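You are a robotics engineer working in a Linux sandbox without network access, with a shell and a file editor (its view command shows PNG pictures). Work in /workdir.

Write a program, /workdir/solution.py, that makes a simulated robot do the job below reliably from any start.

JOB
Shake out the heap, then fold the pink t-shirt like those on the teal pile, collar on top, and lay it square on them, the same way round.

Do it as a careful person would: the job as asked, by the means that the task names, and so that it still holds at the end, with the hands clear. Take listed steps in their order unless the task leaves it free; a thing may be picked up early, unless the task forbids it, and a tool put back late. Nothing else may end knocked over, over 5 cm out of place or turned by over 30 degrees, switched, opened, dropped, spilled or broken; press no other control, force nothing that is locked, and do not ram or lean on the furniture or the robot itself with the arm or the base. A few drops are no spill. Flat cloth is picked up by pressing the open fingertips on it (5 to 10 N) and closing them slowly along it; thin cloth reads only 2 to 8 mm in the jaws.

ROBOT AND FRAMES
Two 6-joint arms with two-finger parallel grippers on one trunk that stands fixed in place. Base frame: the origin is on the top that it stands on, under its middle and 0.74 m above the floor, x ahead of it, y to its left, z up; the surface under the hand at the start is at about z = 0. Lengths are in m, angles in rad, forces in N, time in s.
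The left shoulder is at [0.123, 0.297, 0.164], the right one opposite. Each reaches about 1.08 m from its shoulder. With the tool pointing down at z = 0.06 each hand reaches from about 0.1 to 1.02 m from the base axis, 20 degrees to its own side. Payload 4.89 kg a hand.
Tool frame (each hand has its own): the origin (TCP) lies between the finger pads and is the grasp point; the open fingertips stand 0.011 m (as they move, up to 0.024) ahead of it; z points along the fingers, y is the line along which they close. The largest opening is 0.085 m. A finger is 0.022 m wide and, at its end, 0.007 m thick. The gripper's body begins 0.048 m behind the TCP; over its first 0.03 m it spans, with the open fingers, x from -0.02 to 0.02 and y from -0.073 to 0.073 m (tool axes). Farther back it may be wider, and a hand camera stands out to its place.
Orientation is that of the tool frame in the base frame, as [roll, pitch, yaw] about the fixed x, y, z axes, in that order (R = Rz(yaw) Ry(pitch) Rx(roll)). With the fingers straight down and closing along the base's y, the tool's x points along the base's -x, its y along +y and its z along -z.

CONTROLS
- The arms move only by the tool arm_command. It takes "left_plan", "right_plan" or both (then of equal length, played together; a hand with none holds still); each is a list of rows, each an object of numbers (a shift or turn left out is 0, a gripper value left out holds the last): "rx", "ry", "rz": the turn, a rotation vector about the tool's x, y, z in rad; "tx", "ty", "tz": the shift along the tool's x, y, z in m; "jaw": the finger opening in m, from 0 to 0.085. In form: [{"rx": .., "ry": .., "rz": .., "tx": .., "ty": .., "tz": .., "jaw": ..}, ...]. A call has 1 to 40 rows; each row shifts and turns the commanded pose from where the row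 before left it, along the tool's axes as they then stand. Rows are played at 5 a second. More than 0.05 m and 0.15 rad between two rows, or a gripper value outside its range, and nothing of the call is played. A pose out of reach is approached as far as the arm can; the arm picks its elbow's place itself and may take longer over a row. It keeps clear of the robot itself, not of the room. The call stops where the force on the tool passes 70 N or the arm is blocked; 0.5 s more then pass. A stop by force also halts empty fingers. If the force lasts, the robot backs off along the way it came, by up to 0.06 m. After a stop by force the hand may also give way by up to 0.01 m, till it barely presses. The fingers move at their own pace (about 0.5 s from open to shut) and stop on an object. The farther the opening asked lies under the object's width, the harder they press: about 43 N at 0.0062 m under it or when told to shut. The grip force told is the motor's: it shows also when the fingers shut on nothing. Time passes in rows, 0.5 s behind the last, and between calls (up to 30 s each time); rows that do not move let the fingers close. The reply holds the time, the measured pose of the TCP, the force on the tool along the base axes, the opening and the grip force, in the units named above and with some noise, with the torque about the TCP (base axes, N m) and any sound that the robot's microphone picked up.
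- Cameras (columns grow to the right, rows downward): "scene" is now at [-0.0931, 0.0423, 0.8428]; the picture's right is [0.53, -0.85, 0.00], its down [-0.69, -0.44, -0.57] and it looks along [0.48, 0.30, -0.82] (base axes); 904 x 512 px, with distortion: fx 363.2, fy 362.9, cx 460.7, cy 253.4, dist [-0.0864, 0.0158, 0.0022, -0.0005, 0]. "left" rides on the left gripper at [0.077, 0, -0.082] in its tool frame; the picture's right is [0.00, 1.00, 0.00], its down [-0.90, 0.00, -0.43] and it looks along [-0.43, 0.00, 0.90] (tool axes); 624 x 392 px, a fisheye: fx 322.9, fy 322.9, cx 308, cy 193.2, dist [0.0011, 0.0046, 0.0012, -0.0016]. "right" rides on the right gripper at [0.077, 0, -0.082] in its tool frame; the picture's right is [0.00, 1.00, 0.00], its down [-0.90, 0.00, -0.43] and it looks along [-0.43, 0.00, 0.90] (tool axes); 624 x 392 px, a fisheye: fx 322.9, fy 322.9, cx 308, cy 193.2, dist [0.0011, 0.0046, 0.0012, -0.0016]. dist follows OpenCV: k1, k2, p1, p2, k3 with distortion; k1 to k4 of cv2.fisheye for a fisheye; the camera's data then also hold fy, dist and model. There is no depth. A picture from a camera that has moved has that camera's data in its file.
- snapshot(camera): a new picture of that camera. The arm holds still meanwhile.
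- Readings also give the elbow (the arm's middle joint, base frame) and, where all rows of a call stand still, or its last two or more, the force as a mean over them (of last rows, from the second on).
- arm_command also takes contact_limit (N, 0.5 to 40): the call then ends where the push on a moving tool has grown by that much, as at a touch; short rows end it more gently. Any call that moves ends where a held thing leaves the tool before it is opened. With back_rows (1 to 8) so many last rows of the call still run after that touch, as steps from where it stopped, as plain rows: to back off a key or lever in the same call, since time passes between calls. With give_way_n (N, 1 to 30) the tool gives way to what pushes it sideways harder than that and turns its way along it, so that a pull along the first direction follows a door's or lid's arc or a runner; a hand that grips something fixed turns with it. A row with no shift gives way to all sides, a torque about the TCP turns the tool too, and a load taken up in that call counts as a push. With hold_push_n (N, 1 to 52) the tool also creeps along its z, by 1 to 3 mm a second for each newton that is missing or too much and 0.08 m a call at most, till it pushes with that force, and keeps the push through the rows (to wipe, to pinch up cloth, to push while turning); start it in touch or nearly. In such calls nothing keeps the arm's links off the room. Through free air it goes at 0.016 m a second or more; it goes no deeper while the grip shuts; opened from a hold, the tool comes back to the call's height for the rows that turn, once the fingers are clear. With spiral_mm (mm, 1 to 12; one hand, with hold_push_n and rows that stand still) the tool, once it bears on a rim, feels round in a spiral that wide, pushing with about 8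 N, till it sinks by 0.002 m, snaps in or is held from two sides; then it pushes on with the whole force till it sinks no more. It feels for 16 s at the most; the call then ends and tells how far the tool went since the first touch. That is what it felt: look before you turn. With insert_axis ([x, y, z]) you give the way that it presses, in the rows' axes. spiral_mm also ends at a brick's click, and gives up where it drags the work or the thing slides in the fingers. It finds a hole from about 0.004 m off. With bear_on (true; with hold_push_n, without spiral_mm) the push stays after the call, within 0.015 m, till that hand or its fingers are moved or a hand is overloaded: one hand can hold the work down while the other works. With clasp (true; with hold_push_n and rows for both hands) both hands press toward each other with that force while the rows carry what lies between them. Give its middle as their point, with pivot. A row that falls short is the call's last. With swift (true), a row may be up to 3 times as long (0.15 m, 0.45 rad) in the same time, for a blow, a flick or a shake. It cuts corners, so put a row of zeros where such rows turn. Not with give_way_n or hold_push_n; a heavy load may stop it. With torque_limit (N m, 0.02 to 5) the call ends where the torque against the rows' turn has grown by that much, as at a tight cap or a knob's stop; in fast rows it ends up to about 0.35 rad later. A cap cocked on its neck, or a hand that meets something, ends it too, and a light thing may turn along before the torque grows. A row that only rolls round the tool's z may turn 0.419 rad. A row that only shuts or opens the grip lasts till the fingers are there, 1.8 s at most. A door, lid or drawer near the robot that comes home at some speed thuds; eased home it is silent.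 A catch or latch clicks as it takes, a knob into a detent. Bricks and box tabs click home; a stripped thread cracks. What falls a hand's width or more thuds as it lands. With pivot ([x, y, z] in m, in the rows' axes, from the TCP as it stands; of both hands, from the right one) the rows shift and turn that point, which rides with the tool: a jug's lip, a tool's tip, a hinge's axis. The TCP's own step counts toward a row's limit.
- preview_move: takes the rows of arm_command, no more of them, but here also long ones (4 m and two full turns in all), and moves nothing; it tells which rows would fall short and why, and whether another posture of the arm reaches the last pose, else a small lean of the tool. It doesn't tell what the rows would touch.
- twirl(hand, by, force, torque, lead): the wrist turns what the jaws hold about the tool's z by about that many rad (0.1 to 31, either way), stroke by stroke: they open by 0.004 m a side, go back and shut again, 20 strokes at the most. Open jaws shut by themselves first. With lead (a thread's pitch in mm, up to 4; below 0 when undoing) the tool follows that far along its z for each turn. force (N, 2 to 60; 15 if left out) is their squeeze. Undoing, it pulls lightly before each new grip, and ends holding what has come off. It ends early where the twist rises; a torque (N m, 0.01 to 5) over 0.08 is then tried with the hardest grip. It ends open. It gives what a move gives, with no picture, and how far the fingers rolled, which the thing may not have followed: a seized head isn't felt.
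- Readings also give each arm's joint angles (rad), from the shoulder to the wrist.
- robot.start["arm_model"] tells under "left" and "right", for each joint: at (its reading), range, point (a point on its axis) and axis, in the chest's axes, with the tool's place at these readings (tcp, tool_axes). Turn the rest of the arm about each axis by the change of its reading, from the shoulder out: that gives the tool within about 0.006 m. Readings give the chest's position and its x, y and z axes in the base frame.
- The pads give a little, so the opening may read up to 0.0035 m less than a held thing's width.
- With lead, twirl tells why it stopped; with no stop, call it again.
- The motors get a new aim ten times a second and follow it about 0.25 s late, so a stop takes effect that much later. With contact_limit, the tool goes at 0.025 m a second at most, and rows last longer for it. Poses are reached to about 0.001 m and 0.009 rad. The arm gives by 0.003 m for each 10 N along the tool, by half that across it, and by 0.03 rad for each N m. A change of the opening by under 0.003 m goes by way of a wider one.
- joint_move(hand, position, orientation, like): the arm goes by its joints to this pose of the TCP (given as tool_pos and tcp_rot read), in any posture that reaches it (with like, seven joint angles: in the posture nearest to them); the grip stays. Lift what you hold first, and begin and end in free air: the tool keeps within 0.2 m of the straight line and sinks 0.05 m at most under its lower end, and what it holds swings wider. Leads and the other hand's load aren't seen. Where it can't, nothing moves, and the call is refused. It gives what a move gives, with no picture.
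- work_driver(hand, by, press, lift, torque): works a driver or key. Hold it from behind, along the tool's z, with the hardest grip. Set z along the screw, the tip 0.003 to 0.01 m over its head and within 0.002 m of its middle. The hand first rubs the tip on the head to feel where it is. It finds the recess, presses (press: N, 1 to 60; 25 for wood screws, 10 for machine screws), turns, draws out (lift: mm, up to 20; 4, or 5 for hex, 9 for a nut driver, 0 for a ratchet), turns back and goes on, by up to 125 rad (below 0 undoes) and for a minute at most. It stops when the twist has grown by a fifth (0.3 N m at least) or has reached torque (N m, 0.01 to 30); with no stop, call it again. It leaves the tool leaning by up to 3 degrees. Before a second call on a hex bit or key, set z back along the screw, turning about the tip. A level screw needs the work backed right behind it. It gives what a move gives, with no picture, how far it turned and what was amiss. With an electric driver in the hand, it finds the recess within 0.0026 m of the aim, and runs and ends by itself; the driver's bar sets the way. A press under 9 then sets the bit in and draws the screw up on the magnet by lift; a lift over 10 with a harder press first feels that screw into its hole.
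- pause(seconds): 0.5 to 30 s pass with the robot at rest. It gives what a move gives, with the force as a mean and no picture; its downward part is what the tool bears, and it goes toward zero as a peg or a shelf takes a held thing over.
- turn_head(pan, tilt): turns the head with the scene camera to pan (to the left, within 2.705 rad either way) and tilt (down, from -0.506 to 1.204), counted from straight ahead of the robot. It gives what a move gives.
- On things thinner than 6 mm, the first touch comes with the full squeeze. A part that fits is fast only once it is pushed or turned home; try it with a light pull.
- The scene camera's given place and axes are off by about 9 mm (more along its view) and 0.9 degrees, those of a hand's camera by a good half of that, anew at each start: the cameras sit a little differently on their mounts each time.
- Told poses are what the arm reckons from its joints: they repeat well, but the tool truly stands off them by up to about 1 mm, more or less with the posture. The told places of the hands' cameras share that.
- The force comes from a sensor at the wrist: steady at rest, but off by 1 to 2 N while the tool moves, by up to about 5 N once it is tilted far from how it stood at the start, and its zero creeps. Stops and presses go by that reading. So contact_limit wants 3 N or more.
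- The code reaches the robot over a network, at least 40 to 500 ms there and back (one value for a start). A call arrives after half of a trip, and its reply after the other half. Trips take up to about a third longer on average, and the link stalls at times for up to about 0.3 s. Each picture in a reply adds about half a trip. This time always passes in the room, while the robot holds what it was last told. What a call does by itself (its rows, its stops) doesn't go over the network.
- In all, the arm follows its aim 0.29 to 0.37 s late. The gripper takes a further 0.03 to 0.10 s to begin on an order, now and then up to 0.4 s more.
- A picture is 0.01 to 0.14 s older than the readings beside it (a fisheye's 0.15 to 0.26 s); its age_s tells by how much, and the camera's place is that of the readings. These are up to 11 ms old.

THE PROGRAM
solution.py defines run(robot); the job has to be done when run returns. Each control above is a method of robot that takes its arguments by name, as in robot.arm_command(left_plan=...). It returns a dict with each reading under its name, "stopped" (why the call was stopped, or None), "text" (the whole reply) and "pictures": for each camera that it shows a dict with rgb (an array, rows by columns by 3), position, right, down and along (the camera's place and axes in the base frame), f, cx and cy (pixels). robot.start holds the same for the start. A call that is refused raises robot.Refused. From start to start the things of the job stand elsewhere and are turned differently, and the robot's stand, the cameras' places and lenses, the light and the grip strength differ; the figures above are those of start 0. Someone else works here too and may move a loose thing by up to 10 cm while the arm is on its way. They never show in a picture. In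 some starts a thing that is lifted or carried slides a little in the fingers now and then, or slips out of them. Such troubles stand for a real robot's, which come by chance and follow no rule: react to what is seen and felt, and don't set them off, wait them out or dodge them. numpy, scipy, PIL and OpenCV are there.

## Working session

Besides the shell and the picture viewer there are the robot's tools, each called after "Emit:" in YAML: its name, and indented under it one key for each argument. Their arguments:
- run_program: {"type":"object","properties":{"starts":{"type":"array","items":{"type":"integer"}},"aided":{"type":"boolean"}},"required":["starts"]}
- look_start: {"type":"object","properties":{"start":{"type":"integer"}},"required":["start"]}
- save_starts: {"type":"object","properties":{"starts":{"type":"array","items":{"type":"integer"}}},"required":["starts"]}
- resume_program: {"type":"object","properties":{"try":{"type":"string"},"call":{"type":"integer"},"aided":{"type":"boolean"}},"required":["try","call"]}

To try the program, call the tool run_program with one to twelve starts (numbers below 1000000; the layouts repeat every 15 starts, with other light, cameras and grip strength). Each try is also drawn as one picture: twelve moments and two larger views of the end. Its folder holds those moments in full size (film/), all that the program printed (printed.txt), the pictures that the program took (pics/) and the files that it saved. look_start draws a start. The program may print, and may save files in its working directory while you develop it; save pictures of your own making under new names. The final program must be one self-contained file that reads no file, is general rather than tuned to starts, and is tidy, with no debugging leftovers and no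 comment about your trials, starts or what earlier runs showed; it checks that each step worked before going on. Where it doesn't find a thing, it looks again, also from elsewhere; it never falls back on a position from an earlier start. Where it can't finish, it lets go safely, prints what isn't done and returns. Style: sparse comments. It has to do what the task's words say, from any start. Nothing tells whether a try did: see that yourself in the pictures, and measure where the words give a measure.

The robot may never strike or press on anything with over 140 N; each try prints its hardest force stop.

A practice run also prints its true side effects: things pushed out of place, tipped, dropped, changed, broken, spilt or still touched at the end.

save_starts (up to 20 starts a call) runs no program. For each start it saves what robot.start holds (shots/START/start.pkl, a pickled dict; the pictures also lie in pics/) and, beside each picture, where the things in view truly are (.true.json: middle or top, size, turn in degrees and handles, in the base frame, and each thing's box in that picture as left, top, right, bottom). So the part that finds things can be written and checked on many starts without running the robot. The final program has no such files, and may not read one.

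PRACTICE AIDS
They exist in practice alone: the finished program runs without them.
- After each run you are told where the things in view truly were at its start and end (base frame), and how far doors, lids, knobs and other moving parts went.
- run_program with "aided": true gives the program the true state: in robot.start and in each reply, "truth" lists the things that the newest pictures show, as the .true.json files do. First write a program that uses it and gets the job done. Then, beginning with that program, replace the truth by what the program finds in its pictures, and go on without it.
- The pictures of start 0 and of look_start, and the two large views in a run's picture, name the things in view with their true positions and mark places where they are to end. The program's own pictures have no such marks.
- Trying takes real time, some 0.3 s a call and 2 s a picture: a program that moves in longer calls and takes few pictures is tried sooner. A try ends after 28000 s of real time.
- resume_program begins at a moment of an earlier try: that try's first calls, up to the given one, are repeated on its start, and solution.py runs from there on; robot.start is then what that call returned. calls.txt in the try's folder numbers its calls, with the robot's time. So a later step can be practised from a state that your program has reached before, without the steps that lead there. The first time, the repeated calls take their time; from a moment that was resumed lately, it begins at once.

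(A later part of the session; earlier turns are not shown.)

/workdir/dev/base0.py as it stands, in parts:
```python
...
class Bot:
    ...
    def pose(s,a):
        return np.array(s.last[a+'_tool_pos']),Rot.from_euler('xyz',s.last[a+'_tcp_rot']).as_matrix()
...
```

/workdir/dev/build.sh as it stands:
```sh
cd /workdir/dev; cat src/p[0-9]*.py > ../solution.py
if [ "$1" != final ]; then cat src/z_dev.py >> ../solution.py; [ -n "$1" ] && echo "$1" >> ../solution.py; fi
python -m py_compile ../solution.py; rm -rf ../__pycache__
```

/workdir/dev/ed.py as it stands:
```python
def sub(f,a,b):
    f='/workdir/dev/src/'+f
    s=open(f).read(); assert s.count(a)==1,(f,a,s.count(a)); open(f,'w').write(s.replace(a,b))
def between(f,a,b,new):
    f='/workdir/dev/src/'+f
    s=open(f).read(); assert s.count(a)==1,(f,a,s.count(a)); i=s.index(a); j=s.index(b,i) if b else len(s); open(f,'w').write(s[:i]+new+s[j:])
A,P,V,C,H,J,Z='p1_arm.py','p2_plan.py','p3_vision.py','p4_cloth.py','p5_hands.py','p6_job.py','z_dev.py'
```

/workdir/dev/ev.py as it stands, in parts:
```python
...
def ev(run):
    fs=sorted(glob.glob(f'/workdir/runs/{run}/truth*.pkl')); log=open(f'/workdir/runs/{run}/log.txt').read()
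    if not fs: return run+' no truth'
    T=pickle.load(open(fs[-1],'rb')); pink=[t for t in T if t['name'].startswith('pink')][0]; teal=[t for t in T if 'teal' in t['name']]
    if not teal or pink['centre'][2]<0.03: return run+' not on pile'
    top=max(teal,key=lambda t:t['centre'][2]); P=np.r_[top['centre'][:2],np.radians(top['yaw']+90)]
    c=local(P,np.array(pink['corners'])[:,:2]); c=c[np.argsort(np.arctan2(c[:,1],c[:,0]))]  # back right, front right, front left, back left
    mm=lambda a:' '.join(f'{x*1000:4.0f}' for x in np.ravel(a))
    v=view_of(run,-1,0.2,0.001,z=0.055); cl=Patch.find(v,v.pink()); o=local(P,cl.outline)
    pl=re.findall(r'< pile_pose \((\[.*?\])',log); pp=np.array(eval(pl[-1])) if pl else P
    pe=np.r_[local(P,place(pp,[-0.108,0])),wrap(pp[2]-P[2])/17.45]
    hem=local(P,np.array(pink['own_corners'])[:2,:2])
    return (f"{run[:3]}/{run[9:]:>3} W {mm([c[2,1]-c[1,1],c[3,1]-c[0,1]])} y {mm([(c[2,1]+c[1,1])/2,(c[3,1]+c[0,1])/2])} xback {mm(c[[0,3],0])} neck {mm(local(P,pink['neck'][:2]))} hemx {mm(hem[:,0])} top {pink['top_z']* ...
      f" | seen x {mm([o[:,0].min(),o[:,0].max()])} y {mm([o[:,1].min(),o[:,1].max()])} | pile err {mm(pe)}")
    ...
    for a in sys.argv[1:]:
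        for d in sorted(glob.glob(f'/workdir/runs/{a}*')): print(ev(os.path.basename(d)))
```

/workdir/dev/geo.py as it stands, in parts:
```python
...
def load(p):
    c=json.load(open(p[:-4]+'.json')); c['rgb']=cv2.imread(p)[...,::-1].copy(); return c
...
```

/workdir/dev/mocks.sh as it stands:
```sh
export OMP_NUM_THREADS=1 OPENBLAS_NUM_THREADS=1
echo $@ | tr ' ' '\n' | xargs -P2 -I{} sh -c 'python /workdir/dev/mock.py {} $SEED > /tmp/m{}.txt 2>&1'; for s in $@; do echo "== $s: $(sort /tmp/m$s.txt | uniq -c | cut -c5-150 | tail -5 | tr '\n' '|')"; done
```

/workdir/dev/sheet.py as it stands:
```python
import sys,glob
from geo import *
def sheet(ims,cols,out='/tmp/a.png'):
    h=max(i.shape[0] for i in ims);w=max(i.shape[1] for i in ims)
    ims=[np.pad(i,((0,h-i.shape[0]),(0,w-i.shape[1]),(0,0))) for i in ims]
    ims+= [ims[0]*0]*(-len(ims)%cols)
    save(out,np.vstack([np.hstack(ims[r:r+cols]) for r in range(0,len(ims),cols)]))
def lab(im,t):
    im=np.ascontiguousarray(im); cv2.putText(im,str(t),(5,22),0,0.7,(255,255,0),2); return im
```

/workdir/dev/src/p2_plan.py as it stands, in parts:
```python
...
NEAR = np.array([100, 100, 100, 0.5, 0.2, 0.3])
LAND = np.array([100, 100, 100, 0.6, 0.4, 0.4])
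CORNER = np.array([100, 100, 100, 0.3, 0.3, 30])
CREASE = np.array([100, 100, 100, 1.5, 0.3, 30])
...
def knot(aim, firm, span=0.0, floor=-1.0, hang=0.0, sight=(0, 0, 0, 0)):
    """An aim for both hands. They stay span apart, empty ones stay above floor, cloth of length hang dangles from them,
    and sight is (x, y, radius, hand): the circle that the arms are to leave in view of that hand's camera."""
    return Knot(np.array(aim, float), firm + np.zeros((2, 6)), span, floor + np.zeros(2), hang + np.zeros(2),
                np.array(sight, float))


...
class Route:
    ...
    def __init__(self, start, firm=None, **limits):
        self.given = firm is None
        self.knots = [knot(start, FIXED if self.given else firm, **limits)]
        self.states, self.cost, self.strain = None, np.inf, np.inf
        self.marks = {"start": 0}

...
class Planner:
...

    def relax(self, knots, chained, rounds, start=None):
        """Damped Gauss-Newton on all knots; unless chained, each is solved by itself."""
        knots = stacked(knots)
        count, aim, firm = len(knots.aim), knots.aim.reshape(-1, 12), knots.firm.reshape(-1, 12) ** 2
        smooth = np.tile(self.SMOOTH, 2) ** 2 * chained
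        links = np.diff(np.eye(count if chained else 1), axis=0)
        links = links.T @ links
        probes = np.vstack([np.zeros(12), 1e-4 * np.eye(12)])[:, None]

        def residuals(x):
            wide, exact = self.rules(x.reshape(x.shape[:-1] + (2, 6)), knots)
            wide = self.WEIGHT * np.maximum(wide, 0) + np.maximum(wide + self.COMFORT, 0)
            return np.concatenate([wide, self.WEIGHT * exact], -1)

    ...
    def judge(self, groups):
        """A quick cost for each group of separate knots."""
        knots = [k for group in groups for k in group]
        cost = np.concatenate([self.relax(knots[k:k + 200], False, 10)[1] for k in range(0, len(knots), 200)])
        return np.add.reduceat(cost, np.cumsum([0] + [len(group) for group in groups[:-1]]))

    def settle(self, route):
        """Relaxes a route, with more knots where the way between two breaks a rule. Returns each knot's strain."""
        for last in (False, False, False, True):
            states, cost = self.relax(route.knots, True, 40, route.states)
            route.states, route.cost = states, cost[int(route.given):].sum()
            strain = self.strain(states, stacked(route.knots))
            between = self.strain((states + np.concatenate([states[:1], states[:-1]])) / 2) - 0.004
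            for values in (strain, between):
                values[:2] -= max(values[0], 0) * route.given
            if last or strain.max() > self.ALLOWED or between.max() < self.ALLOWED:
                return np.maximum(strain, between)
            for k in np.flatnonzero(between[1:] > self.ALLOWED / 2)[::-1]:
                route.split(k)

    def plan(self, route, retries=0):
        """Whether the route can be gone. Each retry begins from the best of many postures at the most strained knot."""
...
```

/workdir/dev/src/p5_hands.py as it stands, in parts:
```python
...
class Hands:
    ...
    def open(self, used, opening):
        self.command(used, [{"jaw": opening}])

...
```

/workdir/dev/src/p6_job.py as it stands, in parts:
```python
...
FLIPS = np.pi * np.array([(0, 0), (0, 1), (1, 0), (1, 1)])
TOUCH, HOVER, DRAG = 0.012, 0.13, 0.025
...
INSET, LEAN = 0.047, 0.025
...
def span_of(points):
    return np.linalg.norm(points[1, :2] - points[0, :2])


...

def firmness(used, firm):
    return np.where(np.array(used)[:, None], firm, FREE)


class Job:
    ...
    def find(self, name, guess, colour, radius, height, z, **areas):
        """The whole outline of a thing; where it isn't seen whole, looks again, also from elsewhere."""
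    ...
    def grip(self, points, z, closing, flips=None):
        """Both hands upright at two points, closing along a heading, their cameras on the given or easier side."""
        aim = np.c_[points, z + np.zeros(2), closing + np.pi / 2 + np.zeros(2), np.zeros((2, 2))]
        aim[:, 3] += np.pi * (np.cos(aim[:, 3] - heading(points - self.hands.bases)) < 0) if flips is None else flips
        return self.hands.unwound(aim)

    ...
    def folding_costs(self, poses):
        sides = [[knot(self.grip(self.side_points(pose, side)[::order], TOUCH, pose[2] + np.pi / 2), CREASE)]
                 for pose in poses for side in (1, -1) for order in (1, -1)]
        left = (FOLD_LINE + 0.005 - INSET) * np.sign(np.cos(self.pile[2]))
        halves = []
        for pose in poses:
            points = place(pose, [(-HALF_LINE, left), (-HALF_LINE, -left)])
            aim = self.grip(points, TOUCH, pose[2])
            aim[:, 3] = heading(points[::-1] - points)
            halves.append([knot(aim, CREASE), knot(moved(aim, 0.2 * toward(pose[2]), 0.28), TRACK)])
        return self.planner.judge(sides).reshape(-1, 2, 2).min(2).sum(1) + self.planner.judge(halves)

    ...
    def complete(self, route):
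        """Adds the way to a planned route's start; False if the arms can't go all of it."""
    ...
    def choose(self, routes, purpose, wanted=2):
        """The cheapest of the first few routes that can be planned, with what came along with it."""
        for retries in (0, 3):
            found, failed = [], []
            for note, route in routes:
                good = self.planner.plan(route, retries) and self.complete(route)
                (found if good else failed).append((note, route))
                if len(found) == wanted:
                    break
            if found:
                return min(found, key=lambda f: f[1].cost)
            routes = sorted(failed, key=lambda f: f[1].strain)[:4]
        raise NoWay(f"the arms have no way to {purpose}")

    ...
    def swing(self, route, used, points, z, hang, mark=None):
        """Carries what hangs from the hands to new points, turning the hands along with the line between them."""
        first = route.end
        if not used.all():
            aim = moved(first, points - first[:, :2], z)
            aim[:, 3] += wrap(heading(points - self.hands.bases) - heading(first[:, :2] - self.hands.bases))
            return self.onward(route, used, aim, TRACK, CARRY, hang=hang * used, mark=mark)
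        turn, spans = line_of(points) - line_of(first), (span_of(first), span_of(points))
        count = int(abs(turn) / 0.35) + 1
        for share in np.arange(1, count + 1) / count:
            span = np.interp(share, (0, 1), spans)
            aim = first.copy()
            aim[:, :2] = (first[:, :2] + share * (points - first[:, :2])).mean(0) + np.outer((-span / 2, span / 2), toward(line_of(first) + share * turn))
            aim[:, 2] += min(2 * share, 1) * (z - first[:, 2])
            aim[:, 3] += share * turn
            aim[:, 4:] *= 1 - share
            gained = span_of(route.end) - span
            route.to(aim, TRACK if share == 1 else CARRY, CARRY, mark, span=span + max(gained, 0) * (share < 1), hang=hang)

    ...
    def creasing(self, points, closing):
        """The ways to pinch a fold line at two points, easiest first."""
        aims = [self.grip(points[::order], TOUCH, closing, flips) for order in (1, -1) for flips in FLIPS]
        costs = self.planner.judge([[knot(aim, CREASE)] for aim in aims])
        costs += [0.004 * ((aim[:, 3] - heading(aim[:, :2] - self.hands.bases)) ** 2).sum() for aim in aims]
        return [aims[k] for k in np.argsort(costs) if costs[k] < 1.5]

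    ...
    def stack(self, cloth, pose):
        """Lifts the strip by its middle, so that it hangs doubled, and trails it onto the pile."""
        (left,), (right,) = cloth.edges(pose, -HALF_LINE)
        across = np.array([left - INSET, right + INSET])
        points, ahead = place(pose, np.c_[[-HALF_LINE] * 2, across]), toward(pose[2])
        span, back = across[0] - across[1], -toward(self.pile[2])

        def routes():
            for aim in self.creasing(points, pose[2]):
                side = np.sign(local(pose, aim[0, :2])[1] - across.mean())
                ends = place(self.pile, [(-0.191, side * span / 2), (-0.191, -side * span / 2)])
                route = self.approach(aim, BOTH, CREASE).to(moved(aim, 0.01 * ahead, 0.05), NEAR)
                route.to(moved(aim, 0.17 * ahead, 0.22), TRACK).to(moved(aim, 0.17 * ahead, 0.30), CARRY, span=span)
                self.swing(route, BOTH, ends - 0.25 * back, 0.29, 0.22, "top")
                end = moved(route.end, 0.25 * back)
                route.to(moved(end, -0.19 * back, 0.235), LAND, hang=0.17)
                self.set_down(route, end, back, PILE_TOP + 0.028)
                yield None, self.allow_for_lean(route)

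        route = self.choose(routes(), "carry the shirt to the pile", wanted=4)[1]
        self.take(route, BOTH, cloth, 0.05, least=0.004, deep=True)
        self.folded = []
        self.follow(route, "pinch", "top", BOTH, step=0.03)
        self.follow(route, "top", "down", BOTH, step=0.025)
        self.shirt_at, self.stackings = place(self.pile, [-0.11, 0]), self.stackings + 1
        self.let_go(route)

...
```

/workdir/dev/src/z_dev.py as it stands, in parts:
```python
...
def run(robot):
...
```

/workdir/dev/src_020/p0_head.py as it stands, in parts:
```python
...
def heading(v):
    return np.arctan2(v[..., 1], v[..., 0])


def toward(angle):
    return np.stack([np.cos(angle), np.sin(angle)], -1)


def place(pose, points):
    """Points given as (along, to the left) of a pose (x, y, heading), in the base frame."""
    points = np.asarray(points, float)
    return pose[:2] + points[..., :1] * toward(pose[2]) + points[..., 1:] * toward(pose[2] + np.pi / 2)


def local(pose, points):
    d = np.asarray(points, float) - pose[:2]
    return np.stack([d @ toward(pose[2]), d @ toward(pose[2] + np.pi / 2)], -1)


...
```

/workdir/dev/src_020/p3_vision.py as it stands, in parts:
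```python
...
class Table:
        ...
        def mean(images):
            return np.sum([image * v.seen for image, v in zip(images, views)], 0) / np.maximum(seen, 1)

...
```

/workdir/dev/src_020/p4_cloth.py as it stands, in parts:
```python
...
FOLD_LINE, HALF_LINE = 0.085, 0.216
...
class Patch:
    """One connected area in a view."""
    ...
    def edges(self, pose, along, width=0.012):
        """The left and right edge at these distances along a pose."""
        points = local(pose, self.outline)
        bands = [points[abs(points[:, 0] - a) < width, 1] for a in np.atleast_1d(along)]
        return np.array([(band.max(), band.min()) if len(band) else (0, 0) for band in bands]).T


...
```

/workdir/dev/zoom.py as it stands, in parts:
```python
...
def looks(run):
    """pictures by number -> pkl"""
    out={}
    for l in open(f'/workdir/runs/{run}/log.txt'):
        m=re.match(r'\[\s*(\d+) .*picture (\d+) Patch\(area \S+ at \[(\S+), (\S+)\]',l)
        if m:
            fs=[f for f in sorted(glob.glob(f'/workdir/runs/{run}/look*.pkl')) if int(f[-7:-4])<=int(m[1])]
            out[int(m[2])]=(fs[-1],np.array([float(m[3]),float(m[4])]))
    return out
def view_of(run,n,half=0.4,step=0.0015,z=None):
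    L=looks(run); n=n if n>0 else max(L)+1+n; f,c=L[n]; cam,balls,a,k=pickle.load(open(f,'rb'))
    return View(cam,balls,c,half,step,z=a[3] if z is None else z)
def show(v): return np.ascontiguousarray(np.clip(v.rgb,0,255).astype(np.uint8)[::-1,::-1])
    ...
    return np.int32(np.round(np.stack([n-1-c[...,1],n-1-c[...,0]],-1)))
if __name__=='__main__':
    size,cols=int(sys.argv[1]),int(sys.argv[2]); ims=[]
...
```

```bash
cd /workdir/dev; cat > t.py <<'E'
from ed import *
sub(P,"LAND = np.array([100, 100, 100, 0.6, 0.4, 0.4])","LAND = np.array([30, 30, 100, 0.6, 0.4, 0.4])")
sub(P,"""        self.states, self.cost, self.strain = None, np.inf, np.inf
""","""        self.states, self.cost, self.strain, self.spare = None, np.inf, np.inf, 0.0
""")
sub(P,"def relax(self, knots, chained, rounds, start=None):","def relax(self, knots, chained, rounds, start=None, spare=0.0):")
sub(P,"wide = self.WEIGHT * np.maximum(wide, 0) + np.maximum(wide + self.COMFORT, 0)",
      "wide = self.WEIGHT * np.maximum(wide, 0) + (1 + 500 * spare) * np.maximum(wide + self.COMFORT, 0)")
sub(P,"self.relax(route.knots, True, 40, route.states)","self.relax(route.knots, True, 40, route.states, route.spare)")
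s=open('/workdir/dev/src/'+P).read()
s=s.replace("np.inf, np.inf, 0.0\n","np.inf, np.inf, 1.0\n").replace("spare=0.0","caution=1.0").replace("(1 + 500 * spare)","caution").replace("route.spare","route.caution").replace("self.spare","self.caution")
open('/workdir/dev/src/'+P,'w').write(s)
between(J,"        for retries in (0, 3):","            if found:",'''        for retries in (0, 2, 1):
            found, failed = [], []
            for note, route in routes:
                planned = self.planner.plan(route, retries)
                if planned and self.complete(route):
                    found.append((note, route))
                else:
                    route.caution *= 3 if planned else 1
                    failed.append((note, route))
                if len(found) == wanted:
                    break
''')
sub(J,"aim[:, 4:] *= 1 - share\n","aim[:, 4:] *= 1 - share * route.given\n")
between(J,"        across = np.array([left - INSET","                side = np.sign(local",'''        middle, span = (left + right) / 2, max(left - right - 2 * INSET, 0.085)
        points = place(pose, [(-HALF_LINE, middle + span / 2), (-HALF_LINE, middle - span / 2)])
        ahead, back = toward(pose[2]), -toward(self.pile[2])

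        def routes():
            for aim in self.creasing(points, pose[2]):
''')
sub(J,"- across.mean())","- middle)")
sub(J,"""        aims = [self.grip(points[::order], TOUCH, closing, flips) for order in (1, -1) for flips in FLIPS]
        costs = self.planner.judge([[knot(aim, CREASE)]""","""        aims = [splayed(self.grip(points[::order], TOUCH, closing, flips)) for order in (1, -1) for flips in FLIPS]
        costs = self.planner.judge([[knot(aim, CREASE)]""")
sub(J,"def firmness(used, firm):",'''def splayed(aim):
    """Hands that are close together lean apart, so that their bodies have room."""
    facing = np.cos(aim[:, 3] - heading(aim[::-1, :2] - aim[:, :2]))
    aim[:, 4] = facing * max(0.14 - span_of(aim), 0) / 0.24
    return aim


def firmness(used, firm):''')
sub(J,"halves.append([knot(aim, CREASE),","halves.append([knot(splayed(aim), CREASE),")
sub(J,"wanted=4)[1]","wanted=2)[1]")
E
python t.py; WHY=1 STEPS=9 sh mocks.sh 1 3 5 7 9 11 12 14;  for n in 1 3 5 7 9 11 12 14; do echo "$n $(grep -h 'carry the shirt to the pile' /tmp/mock$n/log.txt | grep -v '!' | cut -c14-130 | sed 's/carry the shirt to the pile//' | tr '\n' ' ')"; done
```

```text
== 1:   1 1 cpu 17 clock 173|  1 The shirt lies folded on the pile.|
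== 3:   1 3 cpu 17 clock 175|  1 The shirt lies folded on the pile.|
== 5:   1 5 cpu 25 clock 173|  1 The shirt lies folded on the pile.|
== 7:   1 7 cpu 26 clock 186|  1 The shirt lies folded on the pile.|
== 9:   1 9 cpu 19 clock 178|  1 The shirt lies folded on the pile.|
== 11:   1 11 cpu 19 clock 166|  1 The shirt lies folded on the pile.|
== 12:   1 12 cpu 22 clock 182|  1 The shirt lies folded on the pile.|
== 14:   1 14 cpu 22 clock 177|  1 The shirt lies folded on the pile.|
1     chose  (None, Route(27 cost 0.942 strain 0.0059)) failed 5 cpu 2.1 
3     chose  (None, Route(24 cost 0.582 strain 0.0059)) failed 1 cpu 1.6 
5     chose  (None, Route(25 cost 1.356 strain 0.0027)) failed 11 cpu 8.7 
7     chose  (None, Route(23 cost 0.673 strain 0.0023)) failed 5 cpu 3.7 
9     chose  (None, Route(24 cost 0.809 strain 0.0050)) failed 5 cpu 2.8 
11     chose  (None, Route(25 cost 0.596 strain 0.0057)) failed 2 cpu 2.5 
12     chose  (None, Route(31 cost 1.000 strain 0.0074)) failed 14 cpu 5.2 
14     chose  (None, Route(31 cost 0.707 strain 0.0041)) failed 14 cpu 5.1 
```

```bash
cd /workdir/dev; sh build.sh "STEPS, STACKINGS = 10, 1"
```

```text
(no output)
```

Emit:
run_program:
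  starts: [15,16,18,20,22,23,24,25,26,27,28,29]
  aided: true

```text
start 15: the program ran to its end; ended at 214 s after 128 calls; force stops 0; side effects: none; picture: runs/022_start15/film.png
truly, at the start (base frame, m): pink t-shirt middle [0.362, 0.413, 0.032], its own corners (two of the hem, then the upper outer ends) [[0.281, 0.382, 0.002], [0.353, 0.416, 0.002], [0.429, 0.326, 0.001], [0.291, 0.474, 0.001]], the middle of its top edge [0.455, 0.404, 0.002], 20% lying open; stick pin leaflet middle [0.574, 0.815, 0.353], turned -90.0 degrees
truly, at the end (base frame, m): pink t-shirt middle [0.128, -0.174, 0.058], its own corners (two of the hem, then the upper outer ends) [[0.237, -0.155, 0.046], [0.18, -0.222, 0.052], [0.19, -0.156, 0.066], [0.144, -0.214, 0.066]], the middle of its top edge [0.233, -0.191, 0.043], 26% lying open; folded teal t-shirt middle [0.129, -0.175, 0.031], turned -100.0 degrees; folded teal t-shirt middle [0.139, -0.178, 0.01], turned -102.0 degrees
The shirt lies folded on the pile.

start 16: the program ran to its end; ended at 232 s after 127 calls; force stops 0; side effects: none; picture: runs/022_start16/film.png
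truly, at the start (base frame, m): pink t-shirt middle [0.323, 0.31, 0.032], its own corners (two of the hem, then the upper outer ends) [[0.238, 0.319, 0.002], [0.317, 0.316, 0.001], [0.342, 0.201, 0.001], [0.29, 0.397, 0.001]], the middle of its top edge [0.402, 0.258, 0.002], 21% lying open; stick pin leaflet middle [0.574, 0.815, 0.353], turned -90.0 degrees
truly, at the end (base frame, m): pink t-shirt middle [0.098, -0.218, 0.054], its own corners (two of the hem, then the upper outer ends) [[0.18, -0.199, 0.063], [0.172, -0.324, 0.049], [0.159, -0.218, 0.055], [0.131, -0.259, 0.047]], the middle of its top edge [0.197, -0.249, 0.043], 28% lying open; folded teal t-shirt middle [0.104, -0.208, 0.031], turned -110.0 degrees; folded teal t-shirt middle [0.113, -0.205, 0.01], turned -112.0 degrees
Not done: the shirt lies on the pile, but not neatly

start 18: the program ran to its end; ended at 210 s after 128 calls; force stops 0; side effects: none; picture: runs/022_start18/film.png
truly, at the start (base frame, m): pink t-shirt middle [0.377, 0.464, 0.032], its own corners (two of the hem, then the upper outer ends) [[0.291, 0.455, 0.002], [0.37, 0.468, 0.002], [0.418, 0.361, 0.001], [0.326, 0.541, 0.001]], the middle of its top edge [0.465, 0.429, 0.002], 20% lying open; stick pin leaflet middle [0.574, 0.865, 0.353], turned -90.0 degrees
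truly, at the end (base frame, m): pink t-shirt middle [0.157, -0.186, 0.056], its own corners (two of the hem, then the upper outer ends) [[0.258, -0.172, 0.046], [0.233, -0.26, 0.047], [0.194, -0.162, 0.066], [0.176, -0.229, 0.049]], the middle of its top edge [0.269, -0.199, 0.043], 28% lying open; folded teal t-shirt middle [0.162, -0.194, 0.031], turned -100.0 degrees; folded teal t-shirt middle [0.172, -0.197, 0.01], turned -103.0 degrees
The shirt lies folded on the pile.

start 20: the program ran to its end; ended at 234 s after 127 calls; force stops 0; side effects: none; picture: runs/022_start20/film.png
truly, at the start (base frame, m): pink t-shirt middle [0.279, 0.415, 0.032], its own corners (two of the hem, then the upper outer ends) [[0.193, 0.41, 0.002], [0.271, 0.42, 0.001], [0.316, 0.311, 0.001], [0.23, 0.495, 0.001]], the middle of its top edge [0.365, 0.378, 0.002], 21% lying open; stick pin leaflet middle [0.474, 0.815, 0.353], turned -90.0 degrees
truly, at the end (base frame, m): pink t-shirt middle [-0.045, -0.187, 0.058], its own corners (two of the hem, then the upper outer ends) [[0.056, -0.158, 0.043], [0.053, -0.229, 0.047], [0.007, -0.186, 0.066], [-0.024, -0.226, 0.051]], the middle of its top edge [0.054, -0.183, 0.047], 25% lying open; folded teal t-shirt middle [-0.028, -0.183, 0.031], turned -88.0 degrees; folded teal t-shirt middle [-0.018, -0.179, 0.01], turned -91.0 degrees
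The shirt lies folded on the pile.

start 22: the program ran to its end; ended at 466 s after 223 calls; force stops 0; side effects: none; picture: runs/022_start22/film.png
truly, at the start (base frame, m): pink t-shirt middle [0.505, -0.511, 0.032], its own corners (two of the hem, then the upper outer ends) [[0.572, -0.456, 0.002], [0.514, -0.51, 0.002], [0.415, -0.447, 0.001], [0.59, -0.548, 0.001]], the middle of its top edge [0.413, -0.529, 0.002], 21% lying open; folded teal t-shirt middle [0.337, -0.007, 0.031], turned 131.0 degrees; folded teal t-shirt middle [0.329, -0.013, 0.01], turned 128.0 degrees; stick pin leaflet middle [0.666, -0.982, 0.353], turned 135.0 degrees
truly, at the end (base frame, m): pink t-shirt middle [0.481, -0.496, 0.01], its own corners (two of the hem, then the upper outer ends) [[0.483, -0.377, 0.008], [0.29, -0.438, 0.017], [0.547, -0.337, 0.007], [0.521, -0.458, 0.01]], the middle of its top edge [0.583, -0.455, 0.019], 41% lying open
Trying again: a move ended early: out of reach
Not done: the shirt doesn't lie neatly folded on the pile

start 23: the program ran to its end; ended at 250 s after 130 calls; force stops 0; side effects: none; picture: runs/022_start23/film.png
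truly, at the start (base frame, m): pink t-shirt middle [0.309, 0.282, 0.032], its own corners (two of the hem, then the upper outer ends) [[0.223, 0.278, 0.002], [0.302, 0.287, 0.001], [0.344, 0.178, 0.001], [0.262, 0.363, 0.001]], the middle of its top edge [0.394, 0.243, 0.002], 21% lying open; stick pin leaflet middle [0.524, 0.765, 0.353], turned -90.0 degrees; charm display leaflet middle [0.524, 0.765, 0.053], turned -90.0 degrees
truly, at the end (base frame, m): pink t-shirt middle [0.011, -0.195, 0.055], its own corners (two of the hem, then the upper outer ends) [[0.118, -0.144, 0.046], [0.108, -0.237, 0.048], [0.056, -0.194, 0.054], [0.03, -0.21, 0.053]], the middle of its top edge [0.118, -0.196, 0.043], 28% lying open; folded teal t-shirt middle [0.022, -0.189, 0.031], turned -89.0 degrees; folded teal t-shirt middle [0.032, -0.185, 0.01], turned -91.0 degrees
Not done: the shirt lies on the pile, but not neatly

start 24: the program ran to its end; ended at 263 s after 156 calls; force stops 0; side effects: none; picture: runs/022_start24/film.png
truly, at the start (base frame, m): pink t-shirt middle [0.351, 0.427, 0.032], its own corners (two of the hem, then the upper outer ends) [[0.266, 0.442, 0.002], [0.345, 0.433, 0.002], [0.362, 0.317, 0.001], [0.323, 0.516, 0.001]], the middle of its top edge [0.426, 0.37, 0.002], 21% lying open; stick pin leaflet middle [0.524, 0.865, 0.353], turned -90.0 degrees; charm display leaflet middle [0.524, 0.865, 0.053], turned -90.0 degrees
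truly, at the end (base frame, m): pink t-shirt middle [0.086, -0.201, 0.055], its own corners (two of the hem, then the upper outer ends) [[0.187, -0.152, 0.045], [0.179, -0.25, 0.062], [0.142, -0.177, 0.06], [0.128, -0.22, 0.047]], the middle of its top edge [0.192, -0.182, 0.044], 28% lying open; folded teal t-shirt middle [0.096, -0.197, 0.031], turned -81.0 degrees; folded teal t-shirt middle [0.108, -0.185, 0.01], turned -83.0 degrees
The shirt lies folded on the pile.

start 25: the program ran to its end; ended at 379 s after 213 calls; force stops 0; side effects: none; picture: runs/022_start25/film.png
truly, at the start (base frame, m): pink t-shirt middle [0.313, 0.381, 0.032], its own corners (two of the hem, then the upper outer ends) [[0.226, 0.382, 0.002], [0.305, 0.387, 0.001], [0.341, 0.275, 0.001], [0.27, 0.464, 0.001]], the middle of its top edge [0.396, 0.337, 0.002], 20% lying open; stick pin leaflet middle [0.524, 0.765, 0.353], turned -90.0 degrees; charm display leaflet middle [0.524, 0.765, 0.053], turned -90.0 degrees
truly, at the end (base frame, m): pink t-shirt middle [0.351, 0.09, 0.007], its own corners (two of the hem, then the upper outer ends) [[0.129, 0.03, 0.002], [0.193, -0.1, 0.01], [0.521, 0.019, 0.015], [0.451, 0.127, 0.006]], the middle of its top edge [0.52, 0.195, 0.002], 69% lying open; folded teal t-shirt middle [0.037, -0.174, 0.031], turned -102.0 degrees; folded teal t-shirt middle [0.046, -0.176, 0.01], turned -104.0 degrees
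Trying again: the fingers caught no cloth
Not done: the shirt doesn't lie neatly folded on the pile

start 26: the program ran to its end; ended at 385 s after 167 calls; force stops 0; side effects: none; picture: runs/022_start26/film.png
truly, at the start (base frame, m): pink t-shirt middle [0.587, -0.486, 0.032], its own corners (two of the hem, then the upper outer ends) [[0.661, -0.441, 0.002], [0.596, -0.486, 0.002], [0.506, -0.41, 0.001], [0.667, -0.534, 0.001]], the middle of its top edge [0.493, -0.492, 0.002], 21% lying open; folded teal t-shirt middle [0.263, 0.037, 0.031], turned 105.0 degrees; folded teal t-shirt middle [0.259, 0.029, 0.01], turned 102.0 degrees
truly, at the end (base frame, m): pink t-shirt middle [0.424, -0.278, 0.013], its own corners (two of the hem, then the upper outer ends) [[0.392, -0.488, 0.002], [0.487, -0.467, 0.002], [0.384, -0.171, 0.016], [0.419, -0.181, 0.004]], the middle of its top edge [0.415, -0.095, 0.002], 42% lying open; folded teal t-shirt middle [0.263, 0.037, 0.031], turned 105.0 degrees; folded teal t-shirt middle [0.259, 0.029, 0.01], turned 102.0 degrees
Trying again: a move ended early: stopped in row 12 (right hand): the held thing left the tool; the commanded pose is now the measured one
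Trying again: the arms have no way to carry the shirt to the pile
Trying again: the arms have no way to carry the shirt to the pile
Trying again: the arms have no way to carry the shirt to the pile
Trying again: the arms have no way to carry the shirt to the pile
Not done: the shirt doesn't lie neatly folded on the pile

start 27: the program ran to its end; ended at 309 s after 149 calls; force stops 0; side effects: none; picture: runs/022_start27/film.png
truly, at the start (base frame, m): pink t-shirt middle [0.459, -0.504, 0.032], its own corners (two of the hem, then the upper outer ends) [[0.526, -0.45, 0.002], [0.468, -0.504, 0.002], [0.369, -0.441, 0.001], [0.544, -0.541, 0.001]], the middle of its top edge [0.367, -0.523, 0.002], 20% lying open; folded teal t-shirt middle [0.274, 0.032, 0.031], turned 148.0 degrees; folded teal t-shirt middle [0.275, 0.016, 0.01], turned 145.0 degrees
truly, at the end (base frame, m): pink t-shirt middle [0.278, 0.037, 0.056], its own corners (two of the hem, then the upper outer ends) [[0.259, -0.063, 0.055], [0.211, -0.007, 0.071], [0.273, -0.015, 0.061], [0.238, 0.018, 0.054]], the middle of its top edge [0.222, -0.053, 0.049], 27% lying open; folded teal t-shirt middle [0.274, 0.032, 0.031], turned 148.0 degrees; folded teal t-shirt middle [0.275, 0.016, 0.01], turned 145.0 degrees
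The shirt lies folded on the pile.

start 28: the program ran to its end; ended at 359 s after 205 calls; force stops 0; side effects: none; picture: runs/022_start28/film.png
truly, at the start (base frame, m): pink t-shirt middle [0.291, 0.413, 0.032], its own corners (two of the hem, then the upper outer ends) [[0.205, 0.41, 0.002], [0.284, 0.418, 0.002], [0.326, 0.309, 0.001], [0.244, 0.494, 0.001]], the middle of its top edge [0.376, 0.374, 0.002], 21% lying open; stick pin leaflet middle [0.574, 0.815, 0.353], turned -90.0 degrees; charm display leaflet middle [0.574, 0.815, 0.053], turned -90.0 degrees
truly, at the end (base frame, m): pink t-shirt middle [0.449, 0.002, 0.01], its own corners (two of the hem, then the upper outer ends) [[0.216, -0.029, 0.002], [0.25, -0.082, 0.002], [0.566, 0.055, 0.012], [0.538, 0.013, 0.009]], the middle of its top edge [0.608, 0.05, 0.002], 45% lying open; folded teal t-shirt middle [0.095, -0.181, 0.031], turned -103.0 degrees; folded teal t-shirt middle [0.105, -0.181, 0.01], turned -106.0 degrees
Trying again: the fingers caught no cloth
Not done: the shirt doesn't lie neatly folded on the pile

start 29: the program ran to its end; ended at 212 s after 129 calls; force stops 0; side effects: none; picture: runs/022_start29/film.png
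truly, at the start (base frame, m): pink t-shirt middle [0.519, -0.528, 0.032], its own corners (two of the hem, then the upper outer ends) [[0.583, -0.471, 0.002], [0.527, -0.527, 0.002], [0.426, -0.468, 0.001], [0.606, -0.562, 0.001]], the middle of its top edge [0.427, -0.551, 0.002], 21% lying open; folded teal t-shirt middle [0.267, 0.057, 0.031], turned 121.0 degrees; folded teal t-shirt middle [0.259, 0.051, 0.01], turned 119.0 degrees
truly, at the end (base frame, m): pink t-shirt middle [0.277, 0.067, 0.056], its own corners (two of the hem, then the upper outer ends) [[0.216, -0.007, 0.058], [0.174, 0.065, 0.061], [0.226, 0.026, 0.058], [0.218, 0.054, 0.047]], the middle of its top edge [0.183, 0.009, 0.046], 28% lying open; folded teal t-shirt middle [0.267, 0.057, 0.031], turned 121.0 degrees; folded teal t-shirt middle [0.259, 0.051, 0.01], turned 119.0 degrees
Not done: the shirt lies on the pile, but not neatly
```

```bash
cd /workdir/dev; python sm.py 022; python ev.py 022; grep -H "camera errors" /workdir/runs/022*/log.txt | sed 's/.*start//; s/.log.*errors//' | tr '\n' ' '; python zoom.py 400 4 022_start15:-1 022_start16:-1 022_start18:-1 022_start20:-1 022_start23:-1 022_start24:-1 022_start27:-1 022_start29:-1
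```

```text
022_15: #1 #2 m11.9 CORNERS (2.8,2.4) s0.41 #3 m2.4 HEM (2.4,2.4) s0.29 #4 m0.6 m0.6 m0.6 m0.8 m0.8 #5 m0.8 SIDE (5.2,5.2) #6 m0.6 SIDE (6.0,6.0) #7 m0.5 #8 STACK (8.0,7.6) #9 U0.55
022_16: #1 #2 m11.7 CORNERS (2.5,2.5) s0.42 #3 m2.3 HEM (2.0,3.1) s0.28 #4 m0.5 m0.5 m0.5 m0.5 m0.5 #5 m0.5 SIDE (5.3,4.8) #6 m0.5 SIDE (5.3,5.9) #7 m0.4 #8 STACK (8.1,6.7) #9 U1.16
022_18: #1 #2 m11.8 CORNERS (1.2,5.2) s0.41 #3 m2.3 HEM (2.3,3.5) s0.28 #4 m0.5 m0.5 m0.5 m0.5 m0.5 #5 m0.5 SIDE (4.1,5.2) #6 m0.7 SIDE (4.9,4.3) #7 m0.7 #8 STACK (6.7,6.7) #9 U0.68
022_20: #1 #2 m11.8 CORNERS (4.5,2.0) s0.40 #3 m2.4 HEM (2.5,2.5) s0.29 #4 m0.6 m0.6 m0.6 m0.6 m0.6 #5 m0.6 SIDE (4.7,4.5) #6 m0.7 SIDE (4.0,4.0) #7 m0.5 #8 STACK (6.7,6.5) #9 U0.75
022_22: #1 #2 m11.6 CORNERS (2.3,6.5) s0.40 #3 m2.3 HEM (2.3,6.5) s0.28 #4 m0.6 HEM (6.8,4.3) s0.26 #5 m1.3 CORNERS (0.0,3.6) (0.0,3.6) (5.6,3.6) s0.41 #6 m2.2 HEM (2.9,3.6) s0.28 #7 m0.5 m0.5 m0.5 m0.5 m0.5 #8 m0.5 SIDE (4.9,4.3) #9 m0.5 SIDE (5.2,4.3) #10 m0.6 #11 STACK (7.6,8.5) !ed early: out of reach! RECOVER #12 m9.1 CORNERS (7.9,6.8) s0.23
022_23: #1 #2 m12.1 CORNERS (0.9,7.9) (4.4,3.3) s0.40 #3 m2.4 HEM (3.3,4.4) s0.28 #4 m0.4 m0.5 m0.5 m0.4 m0.4 #5 m0.4 SIDE (5.3,5.3) #6 m0.6 SIDE (3.5,3.5) #7 m0.4 #8 STACK (8.4,7.9) #9 U1.01
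022_24: #1 #2 m11.8 CORNERS (2.7,2.7) s0.40 #3 m2.4 HEM (6.1,2.4) s0.28 #4 m0.5 m0.5 m0.5 m1.0 m1.0 #5 m1.0 HEM (3.7,2.4) s0.29 #6 m0.5 SIDE (3.7,6.8) #7 m0.7 SIDE (7.1,6.5) #8 m0.5 #9 STACK (8.2,8.5) #10 U0.81
022_25: #1 #2 m11.3 CORNERS (4.7,2.3) s0.42 #3 m2.3 HEM (0.0,3.9) (0.0,3.9) (0.0,3.9) !ingers caught no cloth! RECOVER #4 m2.3 CORNERS (2.7,3.1) s0.48 #5 m3.0 CORNERS (2.7,3.9) s0.46 #6 m2.5 HEM (5.5,3.9) s0.29 #7 m0.9 HEM (5.1,3.5) s0.28 #8 m1.4 CORNERS (3.9,3.9) s0.39 #9 m1.8 HEM (3.5,2.3) s0.27 #10 m0.8 m0.8 m0.8 m0.6 m0.6 #11 m0.6 SIDE (6.2,8.6)
022_26: #1 #2 m11.8 CORNERS (3.2,1.2) STOP[ 27 stopped in row 12 (right hand)] !s now the measured one! RECOVER #3 m6.2 CORNERS (4.0,6.0) s0.38 #4 m0.9 HEM (5.3,2.4) s0.28 #5 m0.7 m0.7 m0.7 m0.7 m0.7 #6 m0.7 SIDE (6.0,4.0) #7 m1.1 SIDE (6.5,5.6) #8 m1.1 #9 STACK noway ! the shirt to the pile! RECOVER #10 m1.1 #11 STACK noway ! the shirt to the pile! RECOVER #12 m1.1 #13 STACK noway ! the shirt to the pile! RECOVER #14 m1.1 #15 STACK noway ! the shirt to the pile! RECOVER
022_27: #1 #2 m11.7 CORNERS (2.5,3.7) s0.40 #3 m2.3 HEM (3.1,5.3) s0.28 #4 m1.2 HEM (3.7,4.7) s0.25 #5 m0.8 m0.8 m0.8 m0.8 m0.9 #6 m0.9 SIDE (5.3,4.0) #7 m0.7 SIDE (5.6,5.6) #8 m0.5 #9 STACK (7.7,8.1) #10 U0.91
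022_28: #1 #2 m12.2 CORNERS (5.2,3.6) s0.40 #3 m2.2 HEM (0.0,2.4) (0.0,2.4) (0.8,2.4) !ingers caught no cloth! RECOVER #4 m2.6 CORNERS (2.0,4.0) s0.50 #5 m3.0 CORNERS (2.8,6.0) s0.45 #6 m2.6 HEM (2.4,3.6) s0.29 #7 m0.7 HEM (3.2,4.8) s0.27 #8 m1.1 CORNERS (6.8,3.6) s0.36 #9 m0.8 m0.8 m0.8 m0.8 m0.8 #10 m0.8 SIDE (6.8,6.8) #11 m0.6 SIDE (7.6,3.2)
022_29: #1 #2 m11.8 CORNERS (4.3,1.7) s0.41 #3 m2.2 HEM (4.3,3.5) s0.28 #4 m0.6 m0.8 m0.8 m0.6 m0.7 #5 m0.7 SIDE (6.1,5.2) #6 m0.7 SIDE (5.2,5.2) #7 m0.4 #8 STACK (7.2,7.5) #9 U1.40
022/ 15 W  180  162 y    9    5 xback  -97  -99 neck  105    2 hemx  103   58 top 82 | seen x -112  120 y  -98  101 | pile err    0    2    1
022/ 16 W  203  169 y  -12   -6 xback -100 -104 neck  101   -7 hemx   68  104 top 75 | seen x -113  113 y -117   93 | pile err    2    1    1
022/ 18 W  182  165 y   15   13 xback -107 -104 neck  106   14 hemx   91   81 top 83 | seen x -113  114 y  -88  110 | pile err    0    2   -0
022/ 20 W  176  171 y   -5    3 xback -108 -109 neck   82   -3 hemx   85   79 top 89 | seen x -122   98 y -101   91 | pile err    2   -0   -0
022_start22 not on pile
022/ 23 W  201  169 y  -12   -1 xback -111 -104 neck   96   -9 hemx   97   85 top 79 | seen x -117  107 y -114   94 | pile err   -1    2   -0
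022/ 24 W  200  167 y   -6    6 xback -106 -106 neck   97   -0 hemx   97   74 top 84 | seen x -116  107 y -105   98 | pile err    3    2    0
022_start25 not on pile
022_start26 not on pile
022/ 27 W  193  168 y   -2   -1 xback  -98 -103 neck  100    1 hemx   89   66 top 79 | seen x -113  111 y -100  108 | pile err    1    1    0
022_start28 not on pile
022/ 29 W  203  168 y    3   -4 xback -110 -113 neck   97   -2 hemx   77   76 top 83 | seen x -132  103 y -115  105 | pile err   -4   -2    1
15 [[-0.591, -2.234], [2.293, 1.74]] 16 [[6.953, -3.958], [-3.401, 2.264]] 18 [[-9.697, 3.858], [7.204, -3.465]] 20 [[-3.828, -0.756], [-4.687, -1.447]] 22 [[2.032, -3.467], [8.889, 2.276]] 23 [[1.791, -2.086], [0.658, -7.117]] 24 [[-3.992, -3.321], [-0.536, -3.277]] 25 [[-4.449, -9.466], [0.249, -1.59]] 26 [[3.983, -4.442], [-7.375, -6.638]] 27 [[2.208, 3.414], [8.006, 2.094]] 28 [[1.559, -5.06], [6.094, 10.537]] 29 [[-0.008, 0.022], [0.036, -3.451]] 
```

View /tmp/a.png

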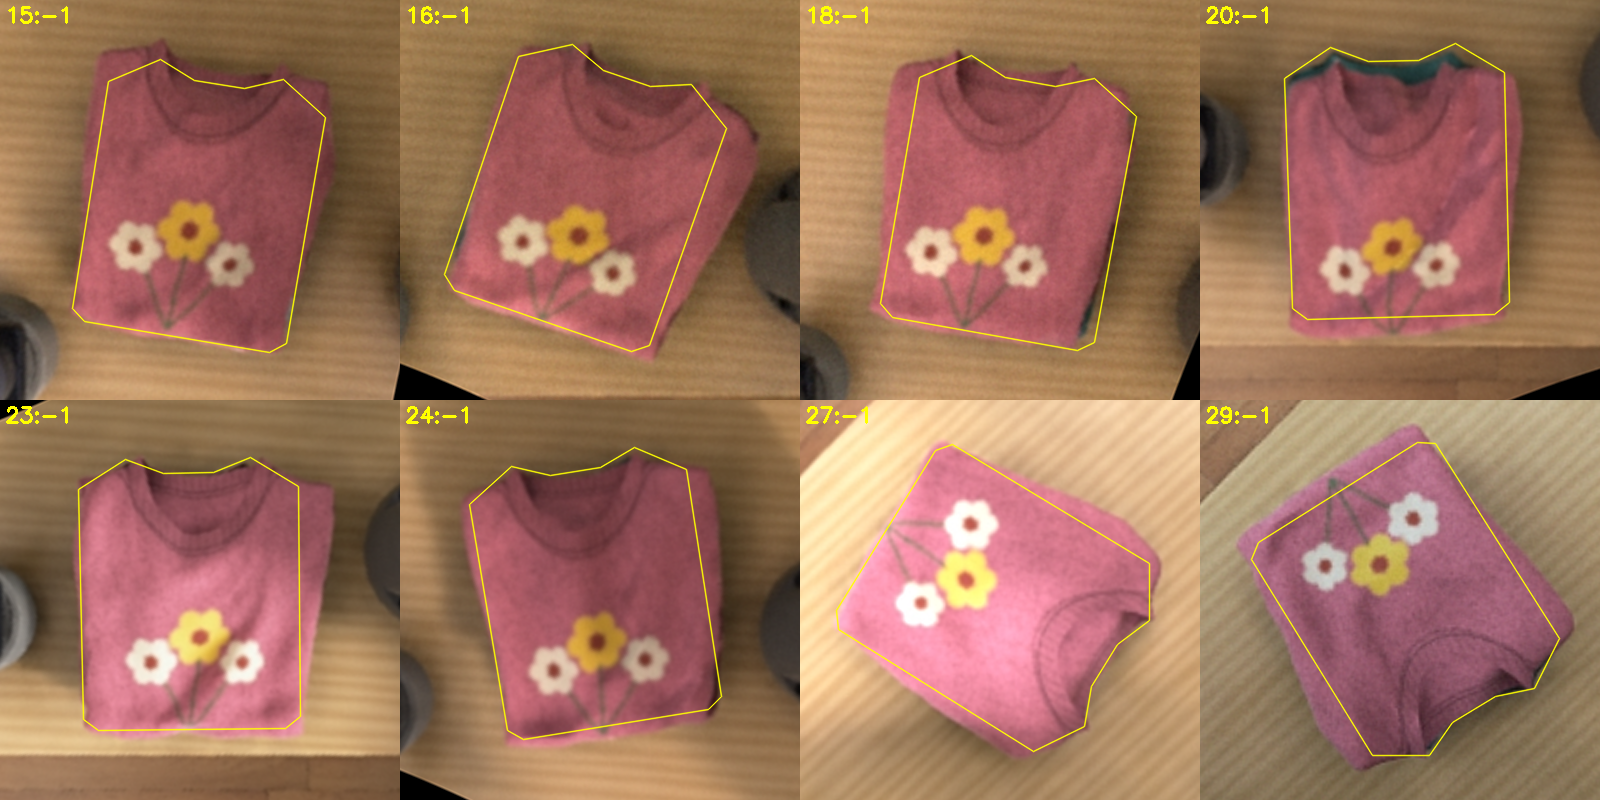

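```bash
cd /workdir/dev; cat > strip.py <<'E'
from zoom import *
import os
def strip(run):
    log=open(f'/workdir/runs/{run}/log.txt').read()
    ms=list(re.finditer(r'picture (\d+) [^\n]*\n[^\n]*< shirt_pose \((\[.*?\])[^\n]*\n(?:(?!> step).*\n)*?[^\n]*> stack',log))
    if not ms: return run+' none',None
    m=ms[-1]; n=int(m[1]); pose=np.array(eval(m[2]))
    v=view_of(run,n,0.26,0.0013); cl=Patch.find(v,v.pink())
    e=cl.edges(pose,[-0.05,-0.13,-0.216,-0.3,-0.385]); o=local(pose,cl.outline)
    mm=lambda a:' '.join(f'{x*1000:4.0f}' for x in np.ravel(a))
    out=f'{run[:3]}/{run[9:]:>3} L {mm(e[0])} R {mm(e[1])} W {mm(e[0]-e[1])} len {mm([o[:,0].min()])}'
    f=f'/workdir/runs/{run}/truth{n:02d}.pkl'
    if os.path.exists(f):
        pink=[t for t in pickle.load(open(f,'rb')) if t['name'].startswith('pink')][0]
        out+=' hem '+mm(local(pose,np.array(pink['own_corners'])[:2,:2])[:,1])+' top '+mm([pink['top_z']])
        T=pickle.load(open(sorted(glob.glob(f'/workdir/runs/{run}/truth*.pkl'))[-1],'rb')); pink=[t for t in T if t['name'].startswith('pink')][0]; teal=[t for t in T if 'teal' in t['name']]
        if teal and pink['centre'][2]>0.03:
            top=max(teal,key=lambda t:t['centre'][2]); P=np.r_[top['centre'][:2],np.radians(top['yaw']+90)]
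            out+=' -> '+mm(local(P,np.array(pink['own_corners'])[:2,:2])[:,1])
    return out,lab(show(v),run[9:])
if __name__=='__main__':
    ims=[]
    for a in sys.argv[1:]:
        for d in sorted(glob.glob(f'/workdir/runs/{a}*')):
            o,im=strip(os.path.basename(d)); print(o)
            if im is not None: ims.append(im)
    sheet(ims,4 if len(ims)<9 else 5)
E
python strip.py 022
```

```text
022/ 15 L   68   68   41    0    0 R  -64  -88  -69    0    0 W  132  155  110    0    0 len -242 hem   58   -8 top  108 ->   38  -37
022/ 16 L   67   68   48    0    0 R  -61  -84  -63    0    0 W  128  153  111    0    0 len -245 hem   53  -12 top  108 ->   34  -86
022/ 18 L   66   70   59    0    0 R  -59  -82  -56    0    0 W  125  152  115    0    0 len -243 hem   69    8 top  108 ->   38  -53
022/ 20 L   65   67   59    0    0 R  -62  -84  -58    0    0 W  127  151  117    0    0 len -241 hem   57   -4 top  108 ->   22  -49
022/ 22 L   66   69   50    0    0 R  -63  -86  -66    0    0 W  129  155  116    0    0 len -246 hem   58   -6 top  108
022/ 23 L   74   71   59    0    0 R  -65  -88  -76    0    0 W  139  159  135    0    0 len -244 hem   66   -5 top  108 ->   43  -49
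022/ 24 L   64   66   45    0    0 R  -65  -87  -68    0    0 W  129  153  113    0    0 len -244 hem   60   -4 top  108 ->   30  -65
022_start25 none
022/ 26 L   90   80   65   72   83 R  -84  -72  -65  -72  -88 W  174  153  130  144  171 len -413 hem   48  -48 top   46
022/ 27 L   66   69   60    0    0 R  -61  -83  -57    0    0 W  127  152  117    0    0 len -244 hem   60   -1 top  108 ->   38  -33
022_start28 none
022/ 29 L   63   66   55    0    0 R  -66  -87  -62    0    0 W  129  153  117    0    0 len -243 hem   60   -1 top  108 ->   29  -55
```

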